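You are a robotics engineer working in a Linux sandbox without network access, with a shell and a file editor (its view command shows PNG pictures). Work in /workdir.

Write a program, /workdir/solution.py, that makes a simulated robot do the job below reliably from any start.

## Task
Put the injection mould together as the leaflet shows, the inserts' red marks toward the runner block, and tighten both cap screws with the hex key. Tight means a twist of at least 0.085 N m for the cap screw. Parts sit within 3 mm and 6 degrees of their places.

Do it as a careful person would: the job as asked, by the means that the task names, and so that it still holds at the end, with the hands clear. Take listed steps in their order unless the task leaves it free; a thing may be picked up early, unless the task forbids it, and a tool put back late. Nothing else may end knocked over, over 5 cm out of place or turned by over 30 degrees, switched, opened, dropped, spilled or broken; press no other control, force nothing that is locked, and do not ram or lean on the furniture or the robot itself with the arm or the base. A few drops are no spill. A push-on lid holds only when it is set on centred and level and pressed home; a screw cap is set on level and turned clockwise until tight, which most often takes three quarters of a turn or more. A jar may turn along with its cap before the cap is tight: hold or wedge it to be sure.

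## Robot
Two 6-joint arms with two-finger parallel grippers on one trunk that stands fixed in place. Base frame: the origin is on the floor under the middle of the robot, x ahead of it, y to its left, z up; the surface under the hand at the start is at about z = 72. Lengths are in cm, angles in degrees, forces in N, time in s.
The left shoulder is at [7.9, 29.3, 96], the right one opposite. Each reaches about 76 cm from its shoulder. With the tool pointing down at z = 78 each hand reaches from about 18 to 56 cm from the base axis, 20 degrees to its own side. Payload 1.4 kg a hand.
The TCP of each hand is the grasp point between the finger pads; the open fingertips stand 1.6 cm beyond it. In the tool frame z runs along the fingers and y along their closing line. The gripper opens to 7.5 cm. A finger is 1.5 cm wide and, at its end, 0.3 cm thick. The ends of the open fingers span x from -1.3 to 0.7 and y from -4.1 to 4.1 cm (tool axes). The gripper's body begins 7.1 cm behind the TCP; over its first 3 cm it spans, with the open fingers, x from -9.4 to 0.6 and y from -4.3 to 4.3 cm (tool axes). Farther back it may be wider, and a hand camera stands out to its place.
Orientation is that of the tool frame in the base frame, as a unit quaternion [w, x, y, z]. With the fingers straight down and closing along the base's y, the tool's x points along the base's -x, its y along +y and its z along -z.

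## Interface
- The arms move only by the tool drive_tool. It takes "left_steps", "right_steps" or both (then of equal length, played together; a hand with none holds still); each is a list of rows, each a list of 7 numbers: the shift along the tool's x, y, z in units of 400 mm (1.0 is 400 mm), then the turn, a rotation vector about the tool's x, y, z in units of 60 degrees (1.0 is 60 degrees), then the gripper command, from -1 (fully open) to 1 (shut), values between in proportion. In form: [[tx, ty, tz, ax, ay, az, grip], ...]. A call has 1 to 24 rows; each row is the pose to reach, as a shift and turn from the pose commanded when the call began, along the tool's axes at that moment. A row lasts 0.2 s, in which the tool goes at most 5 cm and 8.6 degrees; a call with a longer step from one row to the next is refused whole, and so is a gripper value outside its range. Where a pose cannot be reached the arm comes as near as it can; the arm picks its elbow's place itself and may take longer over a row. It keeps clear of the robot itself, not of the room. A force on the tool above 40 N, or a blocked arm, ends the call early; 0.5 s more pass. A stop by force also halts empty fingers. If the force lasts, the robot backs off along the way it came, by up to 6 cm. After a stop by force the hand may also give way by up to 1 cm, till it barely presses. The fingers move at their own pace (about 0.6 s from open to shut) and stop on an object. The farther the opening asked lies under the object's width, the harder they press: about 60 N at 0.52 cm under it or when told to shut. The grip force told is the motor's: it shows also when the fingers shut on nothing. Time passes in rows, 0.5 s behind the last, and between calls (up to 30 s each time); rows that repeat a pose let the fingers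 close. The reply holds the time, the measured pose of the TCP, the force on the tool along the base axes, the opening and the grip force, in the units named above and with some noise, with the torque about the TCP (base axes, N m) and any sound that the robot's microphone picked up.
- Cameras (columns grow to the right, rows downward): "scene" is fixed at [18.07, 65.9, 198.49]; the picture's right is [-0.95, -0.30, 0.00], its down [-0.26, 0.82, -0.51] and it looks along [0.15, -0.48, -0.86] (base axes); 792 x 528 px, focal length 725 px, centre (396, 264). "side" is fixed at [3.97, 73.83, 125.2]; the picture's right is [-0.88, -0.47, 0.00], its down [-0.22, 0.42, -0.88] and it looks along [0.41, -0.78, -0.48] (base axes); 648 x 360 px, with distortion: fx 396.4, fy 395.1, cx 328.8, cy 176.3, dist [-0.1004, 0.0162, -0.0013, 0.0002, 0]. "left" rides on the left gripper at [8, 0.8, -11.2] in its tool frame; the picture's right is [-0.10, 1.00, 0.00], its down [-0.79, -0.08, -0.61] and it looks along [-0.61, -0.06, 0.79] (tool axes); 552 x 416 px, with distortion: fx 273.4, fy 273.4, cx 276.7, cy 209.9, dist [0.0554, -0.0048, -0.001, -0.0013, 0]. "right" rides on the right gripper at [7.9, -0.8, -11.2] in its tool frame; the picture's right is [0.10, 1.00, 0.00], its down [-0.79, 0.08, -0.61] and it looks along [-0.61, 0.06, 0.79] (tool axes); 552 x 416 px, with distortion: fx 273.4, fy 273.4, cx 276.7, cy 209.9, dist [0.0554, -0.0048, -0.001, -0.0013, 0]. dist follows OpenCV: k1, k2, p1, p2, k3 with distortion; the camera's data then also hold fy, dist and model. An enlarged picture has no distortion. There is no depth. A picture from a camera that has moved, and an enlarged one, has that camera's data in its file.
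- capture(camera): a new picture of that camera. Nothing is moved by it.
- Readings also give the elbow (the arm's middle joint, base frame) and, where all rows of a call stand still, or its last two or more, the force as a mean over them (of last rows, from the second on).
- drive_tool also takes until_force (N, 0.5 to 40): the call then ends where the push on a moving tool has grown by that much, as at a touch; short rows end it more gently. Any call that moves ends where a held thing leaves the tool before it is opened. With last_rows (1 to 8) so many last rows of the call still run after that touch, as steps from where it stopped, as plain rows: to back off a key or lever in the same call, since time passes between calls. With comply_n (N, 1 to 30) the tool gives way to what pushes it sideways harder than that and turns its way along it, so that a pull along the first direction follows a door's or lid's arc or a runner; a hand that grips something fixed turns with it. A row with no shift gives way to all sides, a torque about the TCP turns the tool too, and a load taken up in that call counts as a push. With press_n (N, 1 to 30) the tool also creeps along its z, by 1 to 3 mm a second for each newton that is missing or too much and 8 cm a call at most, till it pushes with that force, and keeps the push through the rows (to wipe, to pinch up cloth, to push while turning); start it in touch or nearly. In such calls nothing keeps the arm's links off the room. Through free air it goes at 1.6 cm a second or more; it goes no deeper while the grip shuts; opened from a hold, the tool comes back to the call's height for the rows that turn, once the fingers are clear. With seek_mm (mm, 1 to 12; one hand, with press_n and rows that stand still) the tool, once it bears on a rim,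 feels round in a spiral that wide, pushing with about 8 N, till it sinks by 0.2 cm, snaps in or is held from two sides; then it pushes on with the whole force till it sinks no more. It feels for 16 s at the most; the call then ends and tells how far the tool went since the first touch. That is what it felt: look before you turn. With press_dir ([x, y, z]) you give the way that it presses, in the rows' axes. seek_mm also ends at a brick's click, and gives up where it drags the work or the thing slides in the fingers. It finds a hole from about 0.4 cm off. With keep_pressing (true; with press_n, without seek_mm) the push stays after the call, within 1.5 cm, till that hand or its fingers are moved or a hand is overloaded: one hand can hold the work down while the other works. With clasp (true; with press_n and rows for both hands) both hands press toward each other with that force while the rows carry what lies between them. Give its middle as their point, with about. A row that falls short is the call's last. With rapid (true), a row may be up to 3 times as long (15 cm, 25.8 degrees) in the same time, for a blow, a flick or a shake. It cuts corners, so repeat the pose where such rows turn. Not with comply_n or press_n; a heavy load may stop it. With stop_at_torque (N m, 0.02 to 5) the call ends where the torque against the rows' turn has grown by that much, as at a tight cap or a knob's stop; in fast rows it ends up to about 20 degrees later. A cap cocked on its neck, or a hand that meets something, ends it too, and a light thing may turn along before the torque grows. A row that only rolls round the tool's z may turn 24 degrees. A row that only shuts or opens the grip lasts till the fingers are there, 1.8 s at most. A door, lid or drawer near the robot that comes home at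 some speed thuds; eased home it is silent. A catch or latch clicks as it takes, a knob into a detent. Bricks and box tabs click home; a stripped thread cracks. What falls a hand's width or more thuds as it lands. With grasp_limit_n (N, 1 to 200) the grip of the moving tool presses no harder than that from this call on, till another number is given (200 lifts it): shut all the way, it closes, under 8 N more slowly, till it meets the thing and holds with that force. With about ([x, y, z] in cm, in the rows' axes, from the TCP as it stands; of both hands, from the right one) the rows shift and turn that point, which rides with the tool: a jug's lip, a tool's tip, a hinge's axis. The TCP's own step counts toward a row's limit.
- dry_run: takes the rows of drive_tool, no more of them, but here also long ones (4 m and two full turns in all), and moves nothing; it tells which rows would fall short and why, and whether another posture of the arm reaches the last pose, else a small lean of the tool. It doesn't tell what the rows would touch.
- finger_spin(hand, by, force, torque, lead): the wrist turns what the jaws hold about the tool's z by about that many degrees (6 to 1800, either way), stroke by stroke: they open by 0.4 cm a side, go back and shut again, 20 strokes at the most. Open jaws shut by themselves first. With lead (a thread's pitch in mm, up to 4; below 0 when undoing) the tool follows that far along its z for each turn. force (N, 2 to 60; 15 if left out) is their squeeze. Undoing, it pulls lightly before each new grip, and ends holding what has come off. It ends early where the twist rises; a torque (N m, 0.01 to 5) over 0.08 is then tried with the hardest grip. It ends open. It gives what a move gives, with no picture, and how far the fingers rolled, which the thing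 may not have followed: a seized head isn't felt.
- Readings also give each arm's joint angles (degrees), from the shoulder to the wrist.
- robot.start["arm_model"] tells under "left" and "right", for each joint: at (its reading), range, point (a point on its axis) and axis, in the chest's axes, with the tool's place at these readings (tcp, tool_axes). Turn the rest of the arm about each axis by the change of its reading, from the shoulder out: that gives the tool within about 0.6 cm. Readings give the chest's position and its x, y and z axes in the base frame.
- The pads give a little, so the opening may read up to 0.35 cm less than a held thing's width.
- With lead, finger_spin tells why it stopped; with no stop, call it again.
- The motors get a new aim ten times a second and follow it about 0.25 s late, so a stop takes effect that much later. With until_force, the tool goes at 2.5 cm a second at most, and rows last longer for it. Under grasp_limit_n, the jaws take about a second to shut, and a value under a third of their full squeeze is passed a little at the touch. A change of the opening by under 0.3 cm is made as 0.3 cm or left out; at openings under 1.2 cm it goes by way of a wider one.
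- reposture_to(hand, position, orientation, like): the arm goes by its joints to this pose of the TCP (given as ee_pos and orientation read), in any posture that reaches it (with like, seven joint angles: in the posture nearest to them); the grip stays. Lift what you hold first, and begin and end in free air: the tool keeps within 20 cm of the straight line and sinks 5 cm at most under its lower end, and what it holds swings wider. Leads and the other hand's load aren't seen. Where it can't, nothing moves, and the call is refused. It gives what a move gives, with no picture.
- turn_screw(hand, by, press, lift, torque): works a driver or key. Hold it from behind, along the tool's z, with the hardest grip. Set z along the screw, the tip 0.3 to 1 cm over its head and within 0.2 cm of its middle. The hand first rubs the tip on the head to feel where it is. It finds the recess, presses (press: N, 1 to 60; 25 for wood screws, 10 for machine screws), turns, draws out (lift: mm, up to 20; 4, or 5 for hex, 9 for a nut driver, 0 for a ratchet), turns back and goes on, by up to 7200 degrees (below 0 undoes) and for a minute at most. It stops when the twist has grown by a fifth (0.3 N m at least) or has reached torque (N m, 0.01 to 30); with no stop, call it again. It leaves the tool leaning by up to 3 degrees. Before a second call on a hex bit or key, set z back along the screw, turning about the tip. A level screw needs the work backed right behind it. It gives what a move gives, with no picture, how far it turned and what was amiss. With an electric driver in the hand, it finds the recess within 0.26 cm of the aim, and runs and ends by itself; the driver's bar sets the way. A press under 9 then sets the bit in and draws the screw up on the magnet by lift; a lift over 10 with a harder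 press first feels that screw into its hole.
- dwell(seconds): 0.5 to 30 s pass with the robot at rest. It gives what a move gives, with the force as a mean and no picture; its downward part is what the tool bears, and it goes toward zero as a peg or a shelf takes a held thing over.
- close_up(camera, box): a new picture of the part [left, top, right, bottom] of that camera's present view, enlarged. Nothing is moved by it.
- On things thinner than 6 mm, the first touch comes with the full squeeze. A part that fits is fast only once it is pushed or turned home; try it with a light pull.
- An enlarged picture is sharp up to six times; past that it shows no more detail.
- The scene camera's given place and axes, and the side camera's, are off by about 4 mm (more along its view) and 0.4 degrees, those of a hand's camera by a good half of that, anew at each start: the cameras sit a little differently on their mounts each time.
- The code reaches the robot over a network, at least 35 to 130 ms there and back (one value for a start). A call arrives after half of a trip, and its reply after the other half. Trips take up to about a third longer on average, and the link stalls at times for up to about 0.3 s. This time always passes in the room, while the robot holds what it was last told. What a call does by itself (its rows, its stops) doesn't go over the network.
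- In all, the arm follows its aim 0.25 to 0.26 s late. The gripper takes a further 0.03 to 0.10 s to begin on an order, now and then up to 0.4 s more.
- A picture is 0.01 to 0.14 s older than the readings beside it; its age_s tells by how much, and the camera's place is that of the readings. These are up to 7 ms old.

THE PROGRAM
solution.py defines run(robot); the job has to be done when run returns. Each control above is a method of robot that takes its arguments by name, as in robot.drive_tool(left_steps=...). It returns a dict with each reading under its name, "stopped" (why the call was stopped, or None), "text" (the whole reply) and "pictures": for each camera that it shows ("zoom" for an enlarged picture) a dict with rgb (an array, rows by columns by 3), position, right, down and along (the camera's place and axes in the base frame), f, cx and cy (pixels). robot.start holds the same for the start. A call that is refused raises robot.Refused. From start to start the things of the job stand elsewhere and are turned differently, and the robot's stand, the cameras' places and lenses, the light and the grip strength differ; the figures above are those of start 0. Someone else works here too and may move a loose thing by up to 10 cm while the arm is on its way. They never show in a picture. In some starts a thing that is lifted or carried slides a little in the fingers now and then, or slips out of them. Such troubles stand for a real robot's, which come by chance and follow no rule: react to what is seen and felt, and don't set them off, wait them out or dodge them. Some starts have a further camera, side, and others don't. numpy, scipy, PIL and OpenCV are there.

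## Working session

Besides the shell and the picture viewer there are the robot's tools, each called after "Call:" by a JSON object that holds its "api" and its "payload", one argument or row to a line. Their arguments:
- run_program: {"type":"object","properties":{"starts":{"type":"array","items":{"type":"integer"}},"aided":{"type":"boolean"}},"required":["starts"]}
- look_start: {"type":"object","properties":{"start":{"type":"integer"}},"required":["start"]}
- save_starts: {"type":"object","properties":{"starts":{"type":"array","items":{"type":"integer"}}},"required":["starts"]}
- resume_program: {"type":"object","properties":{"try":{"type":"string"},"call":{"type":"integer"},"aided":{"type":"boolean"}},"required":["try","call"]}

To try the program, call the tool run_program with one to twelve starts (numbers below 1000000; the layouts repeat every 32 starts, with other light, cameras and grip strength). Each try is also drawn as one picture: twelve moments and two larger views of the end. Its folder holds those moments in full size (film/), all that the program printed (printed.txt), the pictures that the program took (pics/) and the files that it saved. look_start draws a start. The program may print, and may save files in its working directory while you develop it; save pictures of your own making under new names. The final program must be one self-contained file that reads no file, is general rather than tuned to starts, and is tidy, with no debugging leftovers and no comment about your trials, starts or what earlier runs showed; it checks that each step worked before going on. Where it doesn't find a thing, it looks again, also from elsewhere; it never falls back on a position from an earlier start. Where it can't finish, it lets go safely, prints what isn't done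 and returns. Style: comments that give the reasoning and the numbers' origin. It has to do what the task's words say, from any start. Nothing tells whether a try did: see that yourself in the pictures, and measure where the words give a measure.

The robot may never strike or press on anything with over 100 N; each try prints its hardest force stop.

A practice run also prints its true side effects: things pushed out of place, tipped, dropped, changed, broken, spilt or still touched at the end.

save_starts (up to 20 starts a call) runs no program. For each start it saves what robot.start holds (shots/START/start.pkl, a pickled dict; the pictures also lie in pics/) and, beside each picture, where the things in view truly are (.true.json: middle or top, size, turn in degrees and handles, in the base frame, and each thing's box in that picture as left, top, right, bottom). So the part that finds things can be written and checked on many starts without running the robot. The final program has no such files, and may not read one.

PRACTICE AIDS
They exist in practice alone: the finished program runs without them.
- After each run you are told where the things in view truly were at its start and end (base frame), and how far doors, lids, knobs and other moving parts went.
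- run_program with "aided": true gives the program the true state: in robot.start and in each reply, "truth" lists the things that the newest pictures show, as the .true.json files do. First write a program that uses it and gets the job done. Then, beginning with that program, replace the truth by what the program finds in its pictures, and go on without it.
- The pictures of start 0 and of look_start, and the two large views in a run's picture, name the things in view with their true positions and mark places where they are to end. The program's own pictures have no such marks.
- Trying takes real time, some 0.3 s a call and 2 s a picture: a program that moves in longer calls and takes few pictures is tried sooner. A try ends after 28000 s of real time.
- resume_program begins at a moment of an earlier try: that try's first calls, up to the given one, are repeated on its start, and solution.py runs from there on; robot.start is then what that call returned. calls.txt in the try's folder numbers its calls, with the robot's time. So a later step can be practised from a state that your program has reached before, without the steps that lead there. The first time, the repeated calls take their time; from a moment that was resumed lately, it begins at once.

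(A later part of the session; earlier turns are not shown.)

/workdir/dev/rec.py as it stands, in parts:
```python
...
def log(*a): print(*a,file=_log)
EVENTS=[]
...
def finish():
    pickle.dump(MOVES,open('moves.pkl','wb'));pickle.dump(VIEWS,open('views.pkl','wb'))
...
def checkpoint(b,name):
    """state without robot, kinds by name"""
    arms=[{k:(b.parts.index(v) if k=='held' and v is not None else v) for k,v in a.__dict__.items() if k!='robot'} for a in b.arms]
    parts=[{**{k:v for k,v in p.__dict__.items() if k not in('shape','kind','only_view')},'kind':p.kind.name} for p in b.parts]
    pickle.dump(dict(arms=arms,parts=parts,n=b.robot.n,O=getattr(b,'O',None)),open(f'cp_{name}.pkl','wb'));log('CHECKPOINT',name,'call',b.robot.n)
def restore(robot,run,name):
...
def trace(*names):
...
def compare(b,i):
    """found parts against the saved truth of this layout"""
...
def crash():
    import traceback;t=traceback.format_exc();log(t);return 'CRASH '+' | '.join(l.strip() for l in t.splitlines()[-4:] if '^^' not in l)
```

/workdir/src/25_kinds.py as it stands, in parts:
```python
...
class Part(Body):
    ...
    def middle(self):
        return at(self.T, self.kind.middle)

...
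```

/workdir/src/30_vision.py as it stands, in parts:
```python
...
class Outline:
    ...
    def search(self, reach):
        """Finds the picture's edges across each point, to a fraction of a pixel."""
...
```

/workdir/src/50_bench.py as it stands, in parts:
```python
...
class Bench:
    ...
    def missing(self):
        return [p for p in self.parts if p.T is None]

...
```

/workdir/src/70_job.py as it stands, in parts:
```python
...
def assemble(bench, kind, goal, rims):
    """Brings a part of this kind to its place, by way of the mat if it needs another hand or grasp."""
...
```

```bash
cd /workdir && cat src/60_handling.py src/70_job.py; cat dev/rec.py dev/lib.py dev/ed.py dev/sh.py dev/t_plan.py dev/why.py
```

```text
# ---------------------------------------------------------------- taking a part and putting it somewhere

def raised(T, rise=HOVER):
    return shift(0, 0, rise) @ T


def slide(arm, T, step=0.6):
    if not arm.follow(arm.line(T, step)):
        raise Setback(f"the {arm.name} arm was stopped: {arm.reply['stopped']}")


def rise(arm, height=HOVER):
    slide(arm, raised(arm.tool(), height), 0.8)


def close_in(arm, T, locate, sideways, height):
    """Brings the pads to their place at T(), looking again after every step."""
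    lag, blocked = np.zeros(3), 0
    for _ in range(9):
        miss = arm.miss(T(), PADS)
        if blocked < 2 and (abs(miss[2]) > height or norm(miss[:2]) > 0.5 or abs(miss[3]) > 5):
            target, before = shift(lag) @ T(), arm.tool()[2, 3]
            slide(arm, target)
            lag = np.clip(0.5 * lag + 0.6 * arm.miss(target, PADS)[:3], -0.3, 0.3)
            blocked += miss[2] < -height and arm.tool()[2, 3] > before - 0.04     # a fingertip is on the table
        elif not arm.nudge(miss[[0, 1, 3]], arm.sweep(PADS)[[0, 1, 3]], (sideways, 2.0)):
            break
        locate()
    if norm(arm.miss(T(), PADS)[:3]) > 0.6:
        raise Setback(f"the {arm.name} hand doesn't get to its place")


def take(bench, part, move):
    arm, G = move.arm, move.grasp.G
    part.T = move.begin
    arm.set_grip(move.opening[0])
    bench.go(arm, raised(part.T @ G))
    bench.look(arm)

    def locate(doubt=0.15):
        # Height and tilt are always tied to how the part was found to rest, so that they can't drift.
        middle, turned = at(move.begin, part.kind.middle), rotvec(part.T[:3, :3] @ move.begin[:3, :3].T) * Z
        part.T = shift((part.middle() - middle) * (1, 1, 0)) @ turn_about(middle, rot(turned)) @ move.begin
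        if not bench.track(arm.picture(part.points()), part, resting_doubt(part, doubt, 12 * doubt, 0.1)):
            raise Setback(f"the {part.kind.name} isn't where it was")
    locate(0.3)
    # First to where the fingertips are just over the part, then down round it.
    over = part.points()[:, 2].max() + 0.45 - at(part.T @ G, [(0.6, 0, 1.6), (-0.5, 0, 1.6)])[:, 2].min()
    close_in(arm, lambda: raised(part.T @ G, over), locate, 0.15, 0.4)
    close_in(arm, lambda: part.T @ G, locate, 0.12, 0.13)
    arm.set_grip(0)
    if abs(arm.opening - move.grasp.width + 0.1) > 0.3:
        raise Setback(f"the fingers didn't close on the {part.kind.name}")
    # Closing centres the part and turns it square to the pads; the rest stays as it was seen.
    off = twist(inv(shift(PADS)) @ inv(arm.tool()) @ part.T @ G @ shift(PADS)) * (1, 0, 1, 0, 1, 0)
    arm.held, arm.held_width = part, arm.opening
    arm.grasp = arm.gripped = shift(PADS) @ from_twist(off) @ inv(shift(PADS)) @ inv(G)
    rise(arm)
    if not bench.measure_grasp(arm, arm.picture(at(arm.tool() @ arm.grasp, part.kind.points), 0.8)):
        raise Setback(f"the {part.kind.name} isn't held as it should be")


def watch(bench, arm):
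    """A picture that shows both the held part and what is under it."""
    points = at(arm.tool() @ arm.grasp, arm.held.kind.points)
    bench.measure_grasp(arm, bench.look(arm, np.r_[points, points - Z], 3.0))


def line_up(bench, arm, T, within):
    """Brings the held part to where the shoulder alone will lower it onto T, and tells how far that
    is. On a straight way down the joints break loose one after another, and the part strays by
    2 or 3 mm; a single joint's arc is slanted, but sure."""
    lag = np.zeros(3)
    for _ in range(18):
        foot, held = arm.grasp[:3, 3], arm.held
        sweep, miss = arm.sweep(foot), arm.miss(T @ inv(arm.grasp), foot)
        slant = sweep[:3, 1] / sweep[2, 1]
        landing = np.array([[1, 0, -slant[0], 0], [0, 1, -slant[1], 0], [0, 0, 0, 1]])
        gap = held.points()[:, 2].min() - T[2, 3]
        if gap < 0.08:
            back_off(arm, 0.3 - gap)
        elif gap > 0.9 or norm((landing @ miss)[:2]) > 0.6 or angle_between(held.T[:3, 2], T[:3, 2]) > 2.5:
            target = shift(0.45 * slant + lag) @ T @ inv(arm.grasp)
            if gap < 0.6:
                back_off(arm, 0.9 - gap)
            slide(arm, target)
            lag = 0.5 * lag + 0.6 * arm.miss(target, foot)[:3]
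        elif not arm.nudge(landing @ miss, landing @ sweep, within):
            break
        watch(bench, arm)
    return -miss[2]


def shaken(arm, aims, size, roll=0.0):
    """The aims with a circling of the wrist laid over them, by so many degrees more than its friction."""
    phase = np.arange(len(aims))[:, None] * np.pi / 4 - (0, np.pi / 2, 0)
    circling = np.clip(1.42 * np.cos(phase * (1, 1, 1.5)), -1, 1) * (arm.friction()[3:] + np.c_[size]) * (1, 1, roll)
    return aims + np.pad(circling, ((0, 0), (3, 0)))


def shoulder_aims(arm, rise):
    """Aims with which the shoulder alone raises the fingertips so far."""
    step = rise / arm.sweep(PADS)[2, 1]
    return arm.q + np.outer(np.sign(step) * arm.friction()[1] + step * np.array([0.3, 0.6, 1, 1]), np.eye(6)[1])


def dip(arm, gap, force):
    """Aims that lower the held part across a gap by the shoulder alone, and press it down lightly."""
    aims = shoulder_aims(arm, -gap - 0.1)
    aims[-1] -= force * arm.sweep(arm.grasp[:3, 3])[2] / RAD / 100 * SOFTNESS * (0, 1, 1, 1, 1, 0)
    return aims


def try_rim(arm, gap, roll):
    """Sets the held part on a rim. The wrist then circles more and more, so that the part slides
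    round till it drops in, and the arm follows it down a little."""
    aims = dip(arm, gap, 2.0)
    lower = aims[-1] + arm.joints(raised(arm.tool(), -0.7)) - arm.q
    lower[2] += np.sign(lower[2] - aims[-1, 2]) * arm.friction()[2]
    circles = np.r_[np.tile(aims[-1], (16, 1)), np.linspace(aims[-1], lower, 8)]
    arm.drive([*aims, *shaken(arm, circles, np.r_[np.linspace(0.1, 0.8, 16), np.full(8, 0.3)], roll), lower])


def back_off(arm, height):
    """Up by the shoulder alone. It breaks loose in steps of some millimetres, or not at once."""
    begin = arm.tool()[2, 3]
    for more in (0, 0.15, 0.3, 0.5):
        left = height - (arm.tool()[2, 3] - begin)
        if left > 0.4 * height:
            arm.drive(shoulder_aims(arm, left + more))


def press_down(arm, T, roll):
    """Lowers the held part along its guide to a little under T, shaking it so that it can't wedge."""
    path = arm.line(raised(T, -0.5) @ inv(arm.grasp), 0.2)
    aims = np.r_[path, np.tile(path[-1], (6, 1))] + np.sign(path[-1] - arm.q) * arm.friction() * (0, 1, 1, 0, 0, 0)
    arm.drive([*shaken(arm, aims, np.full(len(aims), 0.1), roll), aims[-1]])


def let_go(arm, opening):
    part, arm.held = arm.held, None
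    part.T = arm.tool() @ arm.grasp
    arm.drive([arm.q])
    arm.set_grip(opening)
    rise(arm)


def seat(bench, arm, goal, rims):
    """Lowers the held part into its place, past the rims: the heights over that place at which it can catch."""
    part, rims = arm.held, list(rims)
    top, roll = rims[-1], 0.0 if part.kind.round else 1.0
    within = (0.05, 3.0 if part.kind.round else min(0.35, 2.5 / part.kind.radius))
    misses, presses, error, aside = 0, 0, np.zeros(3), np.zeros(3)
    watch(bench, arm)
    while misses < 7:
        if rims:
            target = raised(goal, rims[0])
            try_rim(arm, line_up(bench, arm, shift(error + aside) @ target, within), roll)
            watch(bench, arm)
            off = part.T[:3, 3] - target[:3, 3]
            if off[2] - error[2] < -0.4:
                rims, aside = rims[1:], np.zeros(3)
                continue
            # It rests on the rim, so its height is known: what the picture says beyond that is an error
            # along the line of sight. The next try aims against the miss, and a little round about.
            sight = part.T[:3, 3] - arm.camera()[:3, 3]
            error = sight / sight[2] * np.clip(off[2], -0.3, 0.15)
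            missed, misses = (off - error - aside) * (1, 1, 0), misses + 1
            aside = -0.5 * unit(missed) * min(norm(missed), 0.2) + 0.06 * (misses > 1) * (rot(110 * misses * Z) @ X)
        elif part.T[2, 3] - goal[2, 3] - error[2] < (0.1, 0.2, 0.3, top - 0.45)[presses]:
            return
        elif presses < 3:
            press_down(arm, goal, roll)
            presses += 1
            watch(bench, arm)
        else:
            rise(arm, 1.5)
            rims, misses, presses = [top], misses + 1, 0
            watch(bench, arm)
    raise Setback(f"the {part.kind.name} doesn't go in")


def fit_in(bench, move, rims):
    arm, part, goal = move.arm, move.arm.held, move.end
    bench.go(arm, raised(goal, rims[0] + 2) @ inv(arm.grasp))
    bench.look(arm)
    seat(bench, arm, goal, rims)
    let_go(arm, move.opening[1])
    bench.look(arm)
    part.T = goal
    seen = bench.track(bench.look(arm, part.points(), 1.5), part, spread(0.03, 0.03, 0.2, 0.5, 0.5, 0.7))
    if not seen or norm(part.T[:3, 3] - goal[:3, 3]) > 0.25:
        raise Setback(f"the {part.kind.name} isn't in its place")
    # It stands level on its seat; only its play sideways is taken from the picture.
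    part.T = goal @ from_twist(twist(inv(goal) @ part.T) * (1, 1, 0, 0, 0, 1))
    part.fitted = True


def lay_down(bench, move):
    arm, part = move.arm, move.arm.held
    bench.go(arm, raised(move.end) @ inv(arm.grasp))
    bench.look(arm)
    if not bench.measure_grasp(arm, arm.picture(at(arm.tool() @ arm.grasp, part.kind.points), 0.8)):
        raise Setback(f"the {part.kind.name} isn't held as it should be")
    slide(arm, raised(move.end, 0.3) @ inv(arm.grasp))
    bench.look(arm)
    arm.drive(dip(arm, at(arm.tool() @ arm.grasp, part.kind.points)[:, 2].min(), 1.5))
    let_go(arm, move.opening[1])
    part.T = shift(*(part.T[:2, 3] - move.end[:2, 3]), 0) @ move.end
    bench.look(arm)
    if not bench.track(arm.picture(part.points()), part, resting_doubt(part, 0.2, 4)) or part.match < 0.65:
        raise Setback(f"the {part.kind.name} didn't stay as it was laid")


def put_aside(bench, move):
    """Lays the held part down on the mat, wherever the grasp that it is in allows."""
    arm, part = move.arm, move.arm.held
    poses = (np.array(stopovers(bench, part, 8))[:, None] @ part.kind.turns).reshape(-1, 4, 4)
    costs, around = pose_costs(arm, poses @ move.grasp.G), Surroundings(bench, arm)
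    for k in np.argsort(costs)[:60]:
        cramped, opening = hand_room(around, poses[k] @ move.grasp.G, move.grasp.width)
        if costs[k] + cramped < NEVER:
            return lay_down(bench, Move(arm, move.grasp, move.begin, poses[k], (opening, opening), False))
    raise Setback(f"there is no room for laying the {part.kind.name} down")
# ---------------------------------------------------------------- the job

# The leaflet's steps: the kind of part, its place, and the heights over that at which it can catch on the way in.
STEPS = ([(BRASS, shift(0, 0, 0.5), [1.1]), (RUNNER, pose(rot(90 * Z), (0, 0, POCKET_FLOOR)), [2.3, 1.2])]
         + [(INSERT, pose(rot(90 * side * Z), (0, 3.6 * side, POCKET_FLOOR)), [1.2]) for side in (-1, 1)]
         + [(CORE, shift(*hole, 2.6), [1.2]) for hole in CORE_HOLES]
         + [(PILLAR, shift(*hole, 0.6), [2.2]) for hole in PILLAR_HOLES]
         + [(PLATE, shift(0, 0, INSERT_TOP), [2.2])]
         + [(SCREW, shift(*hole, 2.8), [2.6]) for hole in SCREW_HOLES]
         + [(BUSH, shift(0, 0, INSERT_TOP), [1.4]), (RING, shift(0, 0, PLATE_TOP), [1.4])])


def get_ready(bench):
    """Finds the station, measures each hand's camera against the plain mat, and looks the table over."""
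    find_station(bench)
    for arm in bench.arms[::-1]:
        for count in range(4):
            if look_toward(bench, np.array([-6.0, 15 * arm.side, 0]), 2.5 * count, [arm]):
                measured = bench.measure_mount(arm)
                if bench.look(arm).located and measured:
                    break
    search(bench, lambda: not bench.missing(), np.zeros(3))


def recover(bench, part, move):
    """After a setback: frees the hand, and finds out anew where the part is."""
    arm = move.arm
    if arm.held is not None:
        try:
            rise(arm)
            return put_aside(bench, move)
        except Setback as setback:
            print(setback)
    if arm.held is not None:
        arm.follow(arm.line(raised(arm.tool(), -15), 0.6), until_force=8)
        arm.held = None
    arm.set_grip(max(move.opening))
    if min(Surroundings(bench, arm, ignore=part).room(arm.q, arm.opening)) < 2.5:
        rise(arm)
    near, part.T, part.lost = part.middle() * (1, 1, 0), None, True
    detect(bench, arm, bench.look(arm), 0.76)
    search(bench, lambda: all(p.kind is not part.kind for p in bench.missing()), near)


def assemble(bench, kind, goal, rims):
    """Brings a part of this kind to its place, by way of the mat if it needs another hand or grasp."""
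    shunned = []
    for _ in range(12):
        loose = [p for p in bench.lying_about() if p.kind is kind and not p.fitted]
        if not loose and not search(bench, lambda: any(p.kind is kind and not p.fitted for p in bench.lying_about()), goal[:3, 3]):
            raise Setback(f"no {kind.name} is to be found")
        loose = [p for p in bench.lying_about() if p.kind is kind and not p.fitted]
        plans = [(moves, p) for p in loose for moves in [plan_moves(bench, p, goal, shunned)] if moves]
        if not plans:
            raise Setback(f"the {kind.name} is out of reach")
        (move, *_), part = min(plans, key=lambda plan: len(plan[0]))
        try:
            take(bench, part, move)
            if move.last:
                return fit_in(bench, move, rims)
            lay_down(bench, move)
        except Setback as setback:
            print(setback)
            shunned.append((move.arm, move.grasp))
            recover(bench, part, move)
    raise Setback(f"the {kind.name} couldn't be fitted")
# dev: helpers for experiments on the robot
from lib import *
import lib,os,types
def truth_origin(robot):
    b=[t for t in robot.start['truth'] if t['name']=='brass sprue pin'][0]['centre'];return np.array([b[0]-2,b[1]-25.1,72.8])
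from t_plan import truth_parts,KINDS
_log=open('log.txt','w',buffering=1) if '/runs/' in os.getcwd() else sys.stdout
def log(*a): print(*a,file=_log)
EVENTS=[]
def _print(*a): log('PRINT',*a);EVENTS.append(' '.join(map(str,a)))
lib.print=_print
class Counted:
    """robot proxy: counts calls"""
    def __init__(s,robot,n=0): s.r=robot;s.n=n;s.start=robot.start;s.Refused=robot.Refused;s.time=0
    def __getattr__(s,name):
        f=getattr(s.r,name)
        def g(**k):
            r=f(**k);s.n+=1;s.time=r.get('time',s.time);s.last=r
            if r.get('stopped'): log('    STOP',name,r['stopped'])
            return r
        return g
_n=[0];VIEWS=[];MOVES=[]
def snap(view,tag,extra=(),**meta):
    os.makedirs('dbg',exist_ok=True);_n[0]+=1
    im=draw(view,list(getattr(view,'outlines',[]))+list(extra));cv2.putText(im,f'{_n[0]} {tag}',(4,im.shape[0]-6),0,.45,(0,255,0),1,cv2.LINE_AA)
    cv2.imwrite(f'dbg/{_n[0]:04d}_{tag.split()[0]}.jpg',im)
    if meta: VIEWS.append(dict(n=_n[0],T=view.T,call=getattr(view,'call',None),hiders=[h.T for h in view.hiders],**meta))
def _patch():
    look,track,jerk,follow,picture=Bench.look,Bench.track,Arm.jerk,Arm.follow,Arm.picture
    def picture2(arm,*a,**k):
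        v=picture(arm,*a,**k);v.call=arm.robot.n;v.opening=arm.opening;v.arm=arm.name;return v
    def look2(b,arm,*a,**k):
        p=arm.tool()@shift(0,0,2);v=look(b,arm,*a,**k);v.look_outlines=getattr(v,'outlines',[]);v.outlines=[]
        n=sum(len(o.uv) for o in v.look_outlines);g=sum(o.good.sum() for o in v.look_outlines if hasattr(o,'good'))
        if not a: snap(v,f'look {v.located}',v.look_outlines,kind=None,ok=v.located,opening=arm.opening)
        log(f'  look {"" if a else "#%d"%_n[0]} {arm.name} t={b.robot.time} ok={v.located} {g}/{n}',twist(inv(p)@arm.tool()@shift(0,0,2)))
        return v
    def track2(b,view,part,doubt,*a,**k):
        T=part.T;ok=track(b,view,part,doubt,*a,**k);d=twist(inv(T)@part.T)
        snap(view,f'track {part.kind.name} {ok} {part.match:.2f}',getattr(view,'look_outlines',[]),kind=part.kind.name,P=part.T,ok=ok,match=part.match,opening=getattr(view,'opening',0),held=any(a.held is part for a in b.arms))
        log(f'  track #{_n[0]} {part.kind.name} {ok} {part.match:.2f}/{part.seen}',d);return ok
    def jerk2(a,change):
        q=a.q;jerk(a,change);log('    jerk',change[-3:],'->',a.q-q)
    def follow2(a,path,**k):
        q=a.q;ff=np.sign(np.array(list(path))[-1]-q)*a.friction();r=follow(a,path,**k);path=np.array(list(path));t=a.tool(path[-1])
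        MOVES.append((a.name,a.held.kind.name if a.held else None,q,path,a.q,0,ff-a.sag(a.q)))
        log('    follow',len(path),path[-1]-q,'err',a.q-path[-1],'tip',(a.tool()[:3,3]-t[:3,3]));return r
    Bench.look,Bench.track,Arm.jerk,Arm.follow,Arm.picture=look2,track2,jerk2,follow2,picture2
_patch()
def finish():
    pickle.dump(MOVES,open('moves.pkl','wb'));pickle.dump(VIEWS,open('views.pkl','wb'))
def aided_bench(robot):
    O=truth_origin(robot);b=Bench(Counted(robot))
    for a in b.arms: a.base=shift(-O)
    b.parts=truth_parts(robot.start['truth'],O)
    for p in b.parts:
        if p.kind is BRASS: p.T=shift(2,25.1,.4)
        if p.kind is PILLAR: p.T=shift(*min(PILLAR_RACK_HOLES,key=lambda h:abs(h[1]-p.T[1,3])),.4)
        if p.kind is BUSH: p.T=shift(-7.5,-30.5,1.17)
    for a in b.arms: b.park(a)
    for a in b.arms: log('mount',b.measure_mount(a),twist(a.mount));b.look(a)
    b.O=O;return b,O
def checkpoint(b,name):
    """state without robot, kinds by name"""
    arms=[{k:(b.parts.index(v) if k=='held' and v is not None else v) for k,v in a.__dict__.items() if k!='robot'} for a in b.arms]
    parts=[{**{k:v for k,v in p.__dict__.items() if k not in('shape','kind','only_view')},'kind':p.kind.name} for p in b.parts]
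    pickle.dump(dict(arms=arms,parts=parts,n=b.robot.n,O=getattr(b,'O',None)),open(f'cp_{name}.pkl','wb'));log('CHECKPOINT',name,'call',b.robot.n)
def restore(robot,run,name):
    d=pickle.load(open(f'/workdir/runs/{run}/cp_{name}.pkl','rb'));c=Counted(robot,d['n']);c.start=start(0);b=Bench(c);b.O=d['O']
    kinds={k.name:k for k in lib.__dict__.values() if isinstance(k,Kind)}
    b.parts=[]
    for p in d['parts']:
        q=Part(kinds[p.pop('kind')]);q.__dict__.update(p);b.parts.append(q)
    for a,s in zip(b.arms,d['arms']):
        a.__dict__.update(s)
        if a.held is not None: a.held=b.parts[a.held]
    return b
def trace(*names):
    for n in names:
        def w(fn,n):
            def g(*a,**k):
                log('>',n,*[x.kind.name for x in a if isinstance(x,Part)]);r=fn(*a,**k)
                arm=[x for x in a if isinstance(x,Arm)]
                if arm and arm[0].held is not None: T=arm[0].tool()@arm[0].grasp;log('<',n,T[:3,3],rotvec(swing(Z,T[:3,2]))[:2],round(heading(T[:3,0]),1),arm[0].reply[arm[0].name+'_force'],'t',arm[0].reply['time'])
                return r
            return g
        f=w(getattr(lib,n),n);setattr(lib,n,f);globals()[n]=f
_cert=lib.certainty
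def _cert2(b,v,p):
    c=_cert(b,v,p);log(f'    certainty {p.kind.name} {c:.2f} match {p.match:.2f}',p.middle());return c
lib.certainty=_cert2
def compare(b,i):
    """found parts against the saved truth of this layout"""
    O=origin(i%32)+[0,0,72.8];out=[]
    for p in b.lying_about():
        tr=[t for t in truth(i%32) if t['name']==p.kind.name and 'centre' in t]
        if not tr or p.kind is KEY: continue
        t=min(tr,key=lambda t:norm(np.array(t['centre'])-O-p.middle()));d=p.middle()-(np.array(t['centre'])-O);tilt=angle_between(Z,p.T[:3,2])
        if p.kind.round and p.kind not in(SCREW,BUSH,RING): tilt=min(tilt,180-tilt);t['tilt']=min(t['tilt'],180-t['tilt'])
        yaw=wrap(heading(p.T[:3,0])-t['yaw']) if p.kind is INSERT else 0
        log('PART',p.kind.name,p.middle(),d,round(tilt),t['tilt'],round(yaw))
        if norm(d)>.6 or abs(tilt-t['tilt'])>8 or abs(yaw)>8: out.append(f"{p.kind.name} off {d} tilt {tilt:.0f}/{t['tilt']} yaw {yaw:.0f}")
    return out
def start_number():
    return int(os.getcwd().split('start')[-1].split('_')[0])
def crash():
    import traceback;t=traceback.format_exc();log(t);return 'CRASH '+' | '.join(l.strip() for l in t.splitlines()[-4:] if '^^' not in l)
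# dev: load the source parts as one module
import glob,sys,pickle,json,time
sys.path.insert(0,'/workdir/dev')
for _f in sorted(glob.glob('/workdir/src/*.py')):
    exec(compile(open(_f).read(),_f,'exec'),globals())
from util import sheet,plot,origin,truth,start
np.set_printoptions(precision=2,suppress=True,linewidth=170)
def draw(view,outlines=None,k=1,gamma=0.8):
    im=(255*(view.rgb[:,:,::-1]/255.)**gamma).astype(np.uint8).copy()
    if k!=1: im=cv2.resize(im,None,fx=k,fy=k,interpolation=cv2.INTER_CUBIC)
    for o in (outlines if outlines is not None else getattr(view,'outlines',[])):
        if o.body.T is not None: o.locate()
        good=getattr(o,'good',np.ones(len(o.uv),bool))
        for p,g in zip(o.uv,good): cv2.circle(im,tuple(np.round(((p+.5)*k-.5)*16).astype(int)),14,(0,255,255) if g else (0,0,255),-1,cv2.LINE_AA,4)
    return im
def rectify(view,T,z,x,y,res=60):
    xs=np.arange(x[0],x[1],1/res);ys=np.arange(y[0],y[1],1/res)
    P=np.stack(np.meshgrid(xs,ys),-1).reshape(-1,2);P=np.c_[P,np.full(len(P),z)]
    uv=view.project(at(T,P)).reshape(len(ys),len(xs),2).astype(np.float32)
    im=cv2.remap(view.rgb[:,:,::-1].copy(),uv[...,0],uv[...,1],cv2.INTER_CUBIC)
    for a in range(int(np.ceil(x[0])),int(x[1])+1):
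        for b in range(int(np.ceil(y[0])),int(y[1])+1):
            p=(int(round((a-x[0])*res)),int(round((b-y[0])*res)));cv2.drawMarker(im,p,(0,0,255) if a and b else (255,0,0),cv2.MARKER_CROSS,5)
    return im
def sub(path,a,b,count=1):
    path='/workdir/'+path;s=open(path).read();assert a in s,(path,a);open(path,'w').write(s.replace(a,b,count))
def between(path,a,b,new):
    """replace from the start of a up to (not including) b; b=None: to the end"""
    path='/workdir/'+path;s=open(path).read();i=s.index(a);j=len(s) if b is None else s.index(b,i+1);open(path,'w').write(s[:i]+new+s[j:])
import sys,glob,cv2
from util import sheet
d=sys.argv[1];fs=sorted(glob.glob(f'/workdir/runs/{d}/dbg/*.jpg'))
ids=[]
for a in sys.argv[2:]:
    if '-' in a: x,y=a.split('-');ids+=range(int(x),int(y)+1)
    else: ids.append(int(a))
ims=[cv2.imread(f) for i in ids for f in fs if f.split('/')[-1].startswith('%04d'%i)]
sheet(ims,3 if len(ims)>4 else 2,scale=1 if len(ims)<=6 else .85)
from lib import *
class R:
    def __init__(s,i): s.start=start(i)
KINDS={k.name:k for k in(BRASS,CORE,PILLAR,RUNNER,INSERT,PLATE,SCREW,BUSH,RING)}
def truth_parts(tr,O):
    out=[]
    for t in tr:
        if t['name'] not in KINDS: continue
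        k=KINDS[t['name']];Rm=rot(t['yaw']*Z)
        if k is PLATE: Rm=Rm@rot(90*Z)
        if t['tilt']>45: Rm=Rm@rot(90*Y) if k is RUNNER else Rm@rot(-t['tilt']*X)
        c=np.array(t['centre'])-O
        out.append(Part(k,pose(Rm,c)@shift(-k.middle)))
    return out
def bench_for(i):
    b=Bench(R(i));O=origin(i)+[0,0,72.8]
    for a in b.arms: a.base=shift(-O)
    b.parts=truth_parts(truth(i),O);return b,O
def brief(m): return 'NONE' if m is None else '>'.join(x.arm.name[0]+str(round(angle_between(-Z,(x.begin@x.grasp.G)[:3,2]))) for x in m)
if __name__=='__main__':
  for i in (map(int,sys.argv[1:]) if sys.argv[1:] else range(32)):
    b,O=bench_for(i);s=f'{i} ';t=time.time()
    for kind,g,_ in STEPS:
        ps=[p for p in b.parts if p.kind is kind and not p.fitted]
        if not ps: continue
        p=ps[0];m=plan_moves(b,p,g)
        if m is None or len(m)>2 or sys.argv[1:]: s+=p.kind.name.split()[0]+':'+brief(m)+(str(p.middle()+O*(1,1,0)) if m is None else '')+' '
        p.T=g;p.fitted=True
    print(s,round(time.time()-t,1),flush=True)
from t_plan import *
def why(b,p,T=None,n=6):
    T=p.T if T is None else T;rows=[]
    for arm in b.arms:
        ar=Surroundings(b,arm,ignore=p);ar.balls=ar.balls[:1]+(0,0,100,0)
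        for gi,g in enumerate(p.kind.grasps):
            P=T@p.kind.turns@g.G;c=pose_costs(arm,P)
            for k in np.flatnonzero(c<NEVER): rows.append((c[k],arm,gi,g,P[k],ar))
    rows.sort(key=lambda r:r[0]);print(p.kind.name,p.middle(),len(rows),'reachable')
    for c,arm,gi,g,P,ar in rows[:n]:
        print('  ',round(c,1),arm.name,gi,'lean',round(angle_between(-Z,P[:3,2])),'q',arm.joints(P).round(),np.array([ar.room(arm.joints(shift(0,0,h)@P),g.width+1.2,False) for h in(0,3.5)]).ravel(),hand_room(ar,P,g.width))
if __name__=='__main__':
  for i,name in((1,'cap'),(5,'cap'),(21,'mould'),(21,'loca'),(26,'core'),(27,'cap'),(28,'cap')):
    b,O=bench_for(i);print('layout',i)
    for kind,g,_ in STEPS:
        ps=[p for p in b.parts if p.kind is kind and not p.fitted]
        if not ps: continue
        p=ps[0]
        if kind.name.startswith(name) and plan_moves(b,p,g) is None: why(b,p,n=2);why(b,p,g,2)
        p.T=g;p.fitted=True
```

```bash
cd /workdir; ls runs | tail -30; ls pics | head -30; grep CHECKPOINT runs/021_start0/log.txt; cat dev/util.py; cat p
```

```text
011_start6
012_start10
012_start23
012_start6
012_start7
013_start0
013_start10
013_start20
013_start23
013_start6
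013_start7
014_start10
014_start20
014_start23
014_start6
014_start7
014_start9
015_start10
015_start23
015_start7
016_start10
016_start23
016_start7
017_start0
018_start0
019_start0
019_start15
020_start0
020_start15
021_start0
CHECKPOINT 12 call 947
import json,glob,pickle,numpy as np,cv2
def start(i): return pickle.load(open(f'/workdir/shots/{i}/start.pkl','rb'))
def truth(i):
    seen={}
    for f in glob.glob(f'/workdir/shots/{i}/pics/*.true.json'):
        for t in json.load(open(f))['things']: seen[(t['name'],tuple(t['centre']))]=t
    return list(seen.values())
def origin(i):
    b=[t for t in truth(i) if t['name']=='brass sprue pin'][0]['centre']
    return np.array([b[0]-2.0,b[1]-25.1,0])   # nominal bolster centre
def Kof(p): return np.array([[p['f'],0,p['cx']],[0,p.get('fy',p['f']),p['cy']],[0,0,1.]])
def Rof(p): return np.array([p['right'],p['down'],p['along']],float)
def ray(p,uv):
    n=cv2.undistortPoints(np.float64(uv).reshape(-1,1,2),Kof(p),np.array(p.get('dist',[0.]*5),float)).reshape(-1,2)
    d=np.c_[n,np.ones(len(n))]@Rof(p); return d/np.linalg.norm(d,axis=1)[:,None]
def proj(p,X):
    c=(np.atleast_2d(X)-np.array(p['position']))@Rof(p).T
    return cv2.projectPoints(c,np.zeros(3),np.zeros(3),Kof(p),np.array(p.get('dist',[0.]*5),float))[0].reshape(-1,2)
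def tri(rays):
    A=np.zeros((3,3));b=np.zeros(3)
    for o,d in rays:
        M=np.eye(3)-np.outer(d,d);A+=M;b+=M@o
    x=np.linalg.solve(A,b)
    return x,[round(float(np.linalg.norm(np.cross(x-o,d))),2) for o,d in rays]
def loadpic(path):
    p=json.load(open(path.replace('.png','.json'))); p['rgb']=cv2.imread(path)[:,:,::-1]; return p
def sheet(ims,cols,out='/tmp/a.png',scale=1):
    h=max(i.shape[0] for i in ims);w=max(i.shape[1] for i in ims)
    rows=-(-len(ims)//cols);S=np.zeros((rows*h,cols*w,3),np.uint8)
    for k,i in enumerate(ims): S[k//cols*h:k//cols*h+i.shape[0],k%cols*w:k%cols*w+i.shape[1]]=i
    if scale!=1: S=cv2.resize(S,None,fx=scale,fy=scale,interpolation=cv2.INTER_AREA)
    cv2.imwrite(out,S)
COL=[(200,0,0),(0,0,220),(0,150,0),(0,140,255),(160,0,160),(120,120,0),(0,0,0),(128,128,128)]
def plot(series,title='',w=520,h=330,dots=True):
    im=np.full((h,w,3),255,np.uint8)
    X=np.concatenate([np.asarray(s[0],float) for s in series]);Y=np.concatenate([np.asarray(s[1],float) for s in series])
    x0,x1,y0,y1=X.min(),X.max()+1e-9,Y.min(),Y.max()+1e-9
    f=lambda x,y:(int(45+(x-x0)/(x1-x0)*(w-55)),int(h-22-(y-y0)/(y1-y0)*(h-42)))
    def ticks(a,b):
        s=10**np.floor(np.log10((b-a)/3));s*=[m for m in(1,2,5,10) if (b-a)/(s*m)<8][0];return np.arange(np.ceil(a/s)*s,b,s)
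    for t in ticks(x0,x1): cv2.line(im,f(t,y0),f(t,y1),(225,)*3);cv2.putText(im,'%g'%round(t,4),(f(t,y0)[0]-8,h-6),0,0.38,(0,0,0))
    for t in ticks(y0,y1): cv2.line(im,f(x0,t),f(x1,t),(225,)*3);cv2.putText(im,'%g'%round(t,4),(2,f(x0,t)[1]+4),0,0.38,(0,0,0))
    for k,s in enumerate(series):
        P=[f(x,y) for x,y in zip(s[0],s[1])]
        if len(s)<3: cv2.polylines(im,[np.array(P)],False,COL[k%8],1,cv2.LINE_AA)
        if dots: [cv2.circle(im,p,2,COL[k%8],-1) for p in P]
    cv2.putText(im,title,(50,13),0,0.45,(0,0,0));return im
#!/bin/bash
# run a dev script with the dev folder importable
export PYTHONPATH=/workdir/dev:$PYTHONPATH
exec python3 "$@"
```

View /workdir/start0/pics/000_scene.png

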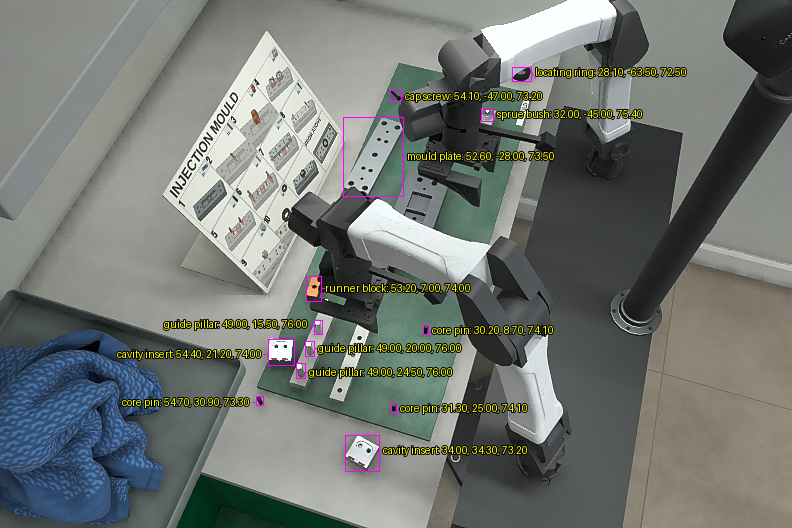

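```bash
cd /workdir && cat > solution.py <<'E'
import sys; sys.path.insert(0,'/workdir/dev')
import rec;from rec import *
rec.trace('take','fit_in','lay_down','line_up','try_rim','back_off','press_down','let_go','recover','search','watch','second_look');from rec import *
def run(robot):
    b=restore(robot,'021_start0','12');out=''
    for p in b.parts:
        log(p.kind.name,p.fitted,None if p.T is None else p.middle())
        if p.kind is SCREW and p.T is not None and p.middle()[0]<-10: p.T=None
    try:
        search(b,lambda:not b.missing(),np.array([-16,-23,0]));log(compare(b,0));checkpoint(b,'found')
        for k,step in list(enumerate(STEPS))[13:14]:
            t=b.robot.time;log('STEP',k,step[0].name);assemble(b,*step);out+=f' {step[0].name[:4]} {b.robot.time-t:.0f}';checkpoint(b,str(k))
    except Setback as e: out+=f' SETBACK {e}'
    except Exception: out+=crash()
    finally: finish();print(out,EVENTS)
E
head -5 runs/021_start0/calls.txt; wc -l runs/021_start0/calls.txt; grep -n "STEP\|CHECK" runs/021_start0/log.txt
```

```text
1 0.8 s reposture_to
2 3.2 s drive_tool
3 3.3 s capture
4 4.3 s reposture_to
5 9.7 s drive_tool
1811 runs/021_start0/calls.txt
13:STEP 12 mould plate
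102:CHECKPOINT 12 call 947
103:STEP 13 cap screw
```

Call:
{"api": "resume_program", "payload": {
  "try": "021_start0",
  "call": 947,
  "aided": true
}}

```text
start 0: the program ran to its end; ended at 1589 s after 379 calls; force stops 0; side effects: none; picture: runs/022_start0/film.png
truly, at the start (base frame, cm): guide pillar middle [49.0, 24.5, 76.0], turned -90.0 degrees; guide pillar middle [49.0, 20.0, 76.0], turned -90.0 degrees; guide pillar middle [49.0, 15.5, 76.0], turned -90.0 degrees; guide pillar middle [49.0, 11.0, 76.0], turned -90.0 degrees; brass sprue pin middle [41.5, 10.6, 74.9], turned -90.0 degrees; runner block middle [53.2, 7.0, 74.0], turned -175.0 degrees; cavity insert middle [34.0, 34.3, 73.2], turned -102.0 degrees; cavity insert middle [54.4, 21.2, 74.0], turned -73.0 degrees; core pin middle [30.2, 8.7, 74.1], turned 115.0 degrees; core pin middle [54.7, 30.9, 73.3], turned -41.0 degrees; core pin middle [31.3, 25.0, 74.1], turned -170.0 degrees; core pin middle [22.0, 5.7, 73.3], turned 125.0 degrees; mould plate middle [52.6, -28.0, 73.5], turned 85.0 degrees; sprue bush middle [32.0, -45.0, 75.4], turned -90.0 degrees; locating ring middle [28.1, -63.5, 72.5], turned 159.0 degrees; cap screw middle [54.1, -47.0, 73.2], turned 37.0 degrees
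truly, at the end (base frame, cm): guide pillar middle [37.8, -5.5, 76.2], turned 149.0 degrees; guide pillar middle [37.8, -23.5, 76.2], turned -86.0 degrees; guide pillar middle [41.0, -5.5, 76.2], turned -31.0 degrees; guide pillar middle [41.0, -23.5, 76.2], turned -121.0 degrees; runner block middle [39.4, -14.5, 75.6], turned 90.0 degrees; cavity insert middle [39.4, -18.1, 75.6], turned -90.0 degrees; cavity insert middle [39.4, -10.9, 75.6], turned 90.0 degrees; mould plate middle [39.3, -14.5, 77.5], turned 90.0 degrees; sprue bush middle [32.0, -45.0, 75.4], turned -90.0 degrees; locating ring middle [28.1, -63.5, 72.5], turned 159.0 degrees; cap screw middle [54.1, -47.0, 73.2], turned 37.0 degrees; cap screw middle [29.3, 3.3, 73.2], turned -29.0 degrees; mould bolster middle [39.4, -14.5, 74.2], turned -90.0 degrees; mould board middle [40.0, -14.5, 73.7], turned -90.0 degrees; leaflet middle [71.0, -11.2, 85.3], turned -92.0 degrees
 SETBACK the cap screw couldn't be fitted ["the cap screw isn't where it was", "the cap screw isn't where it was", "the cap screw isn't where it was"]
```

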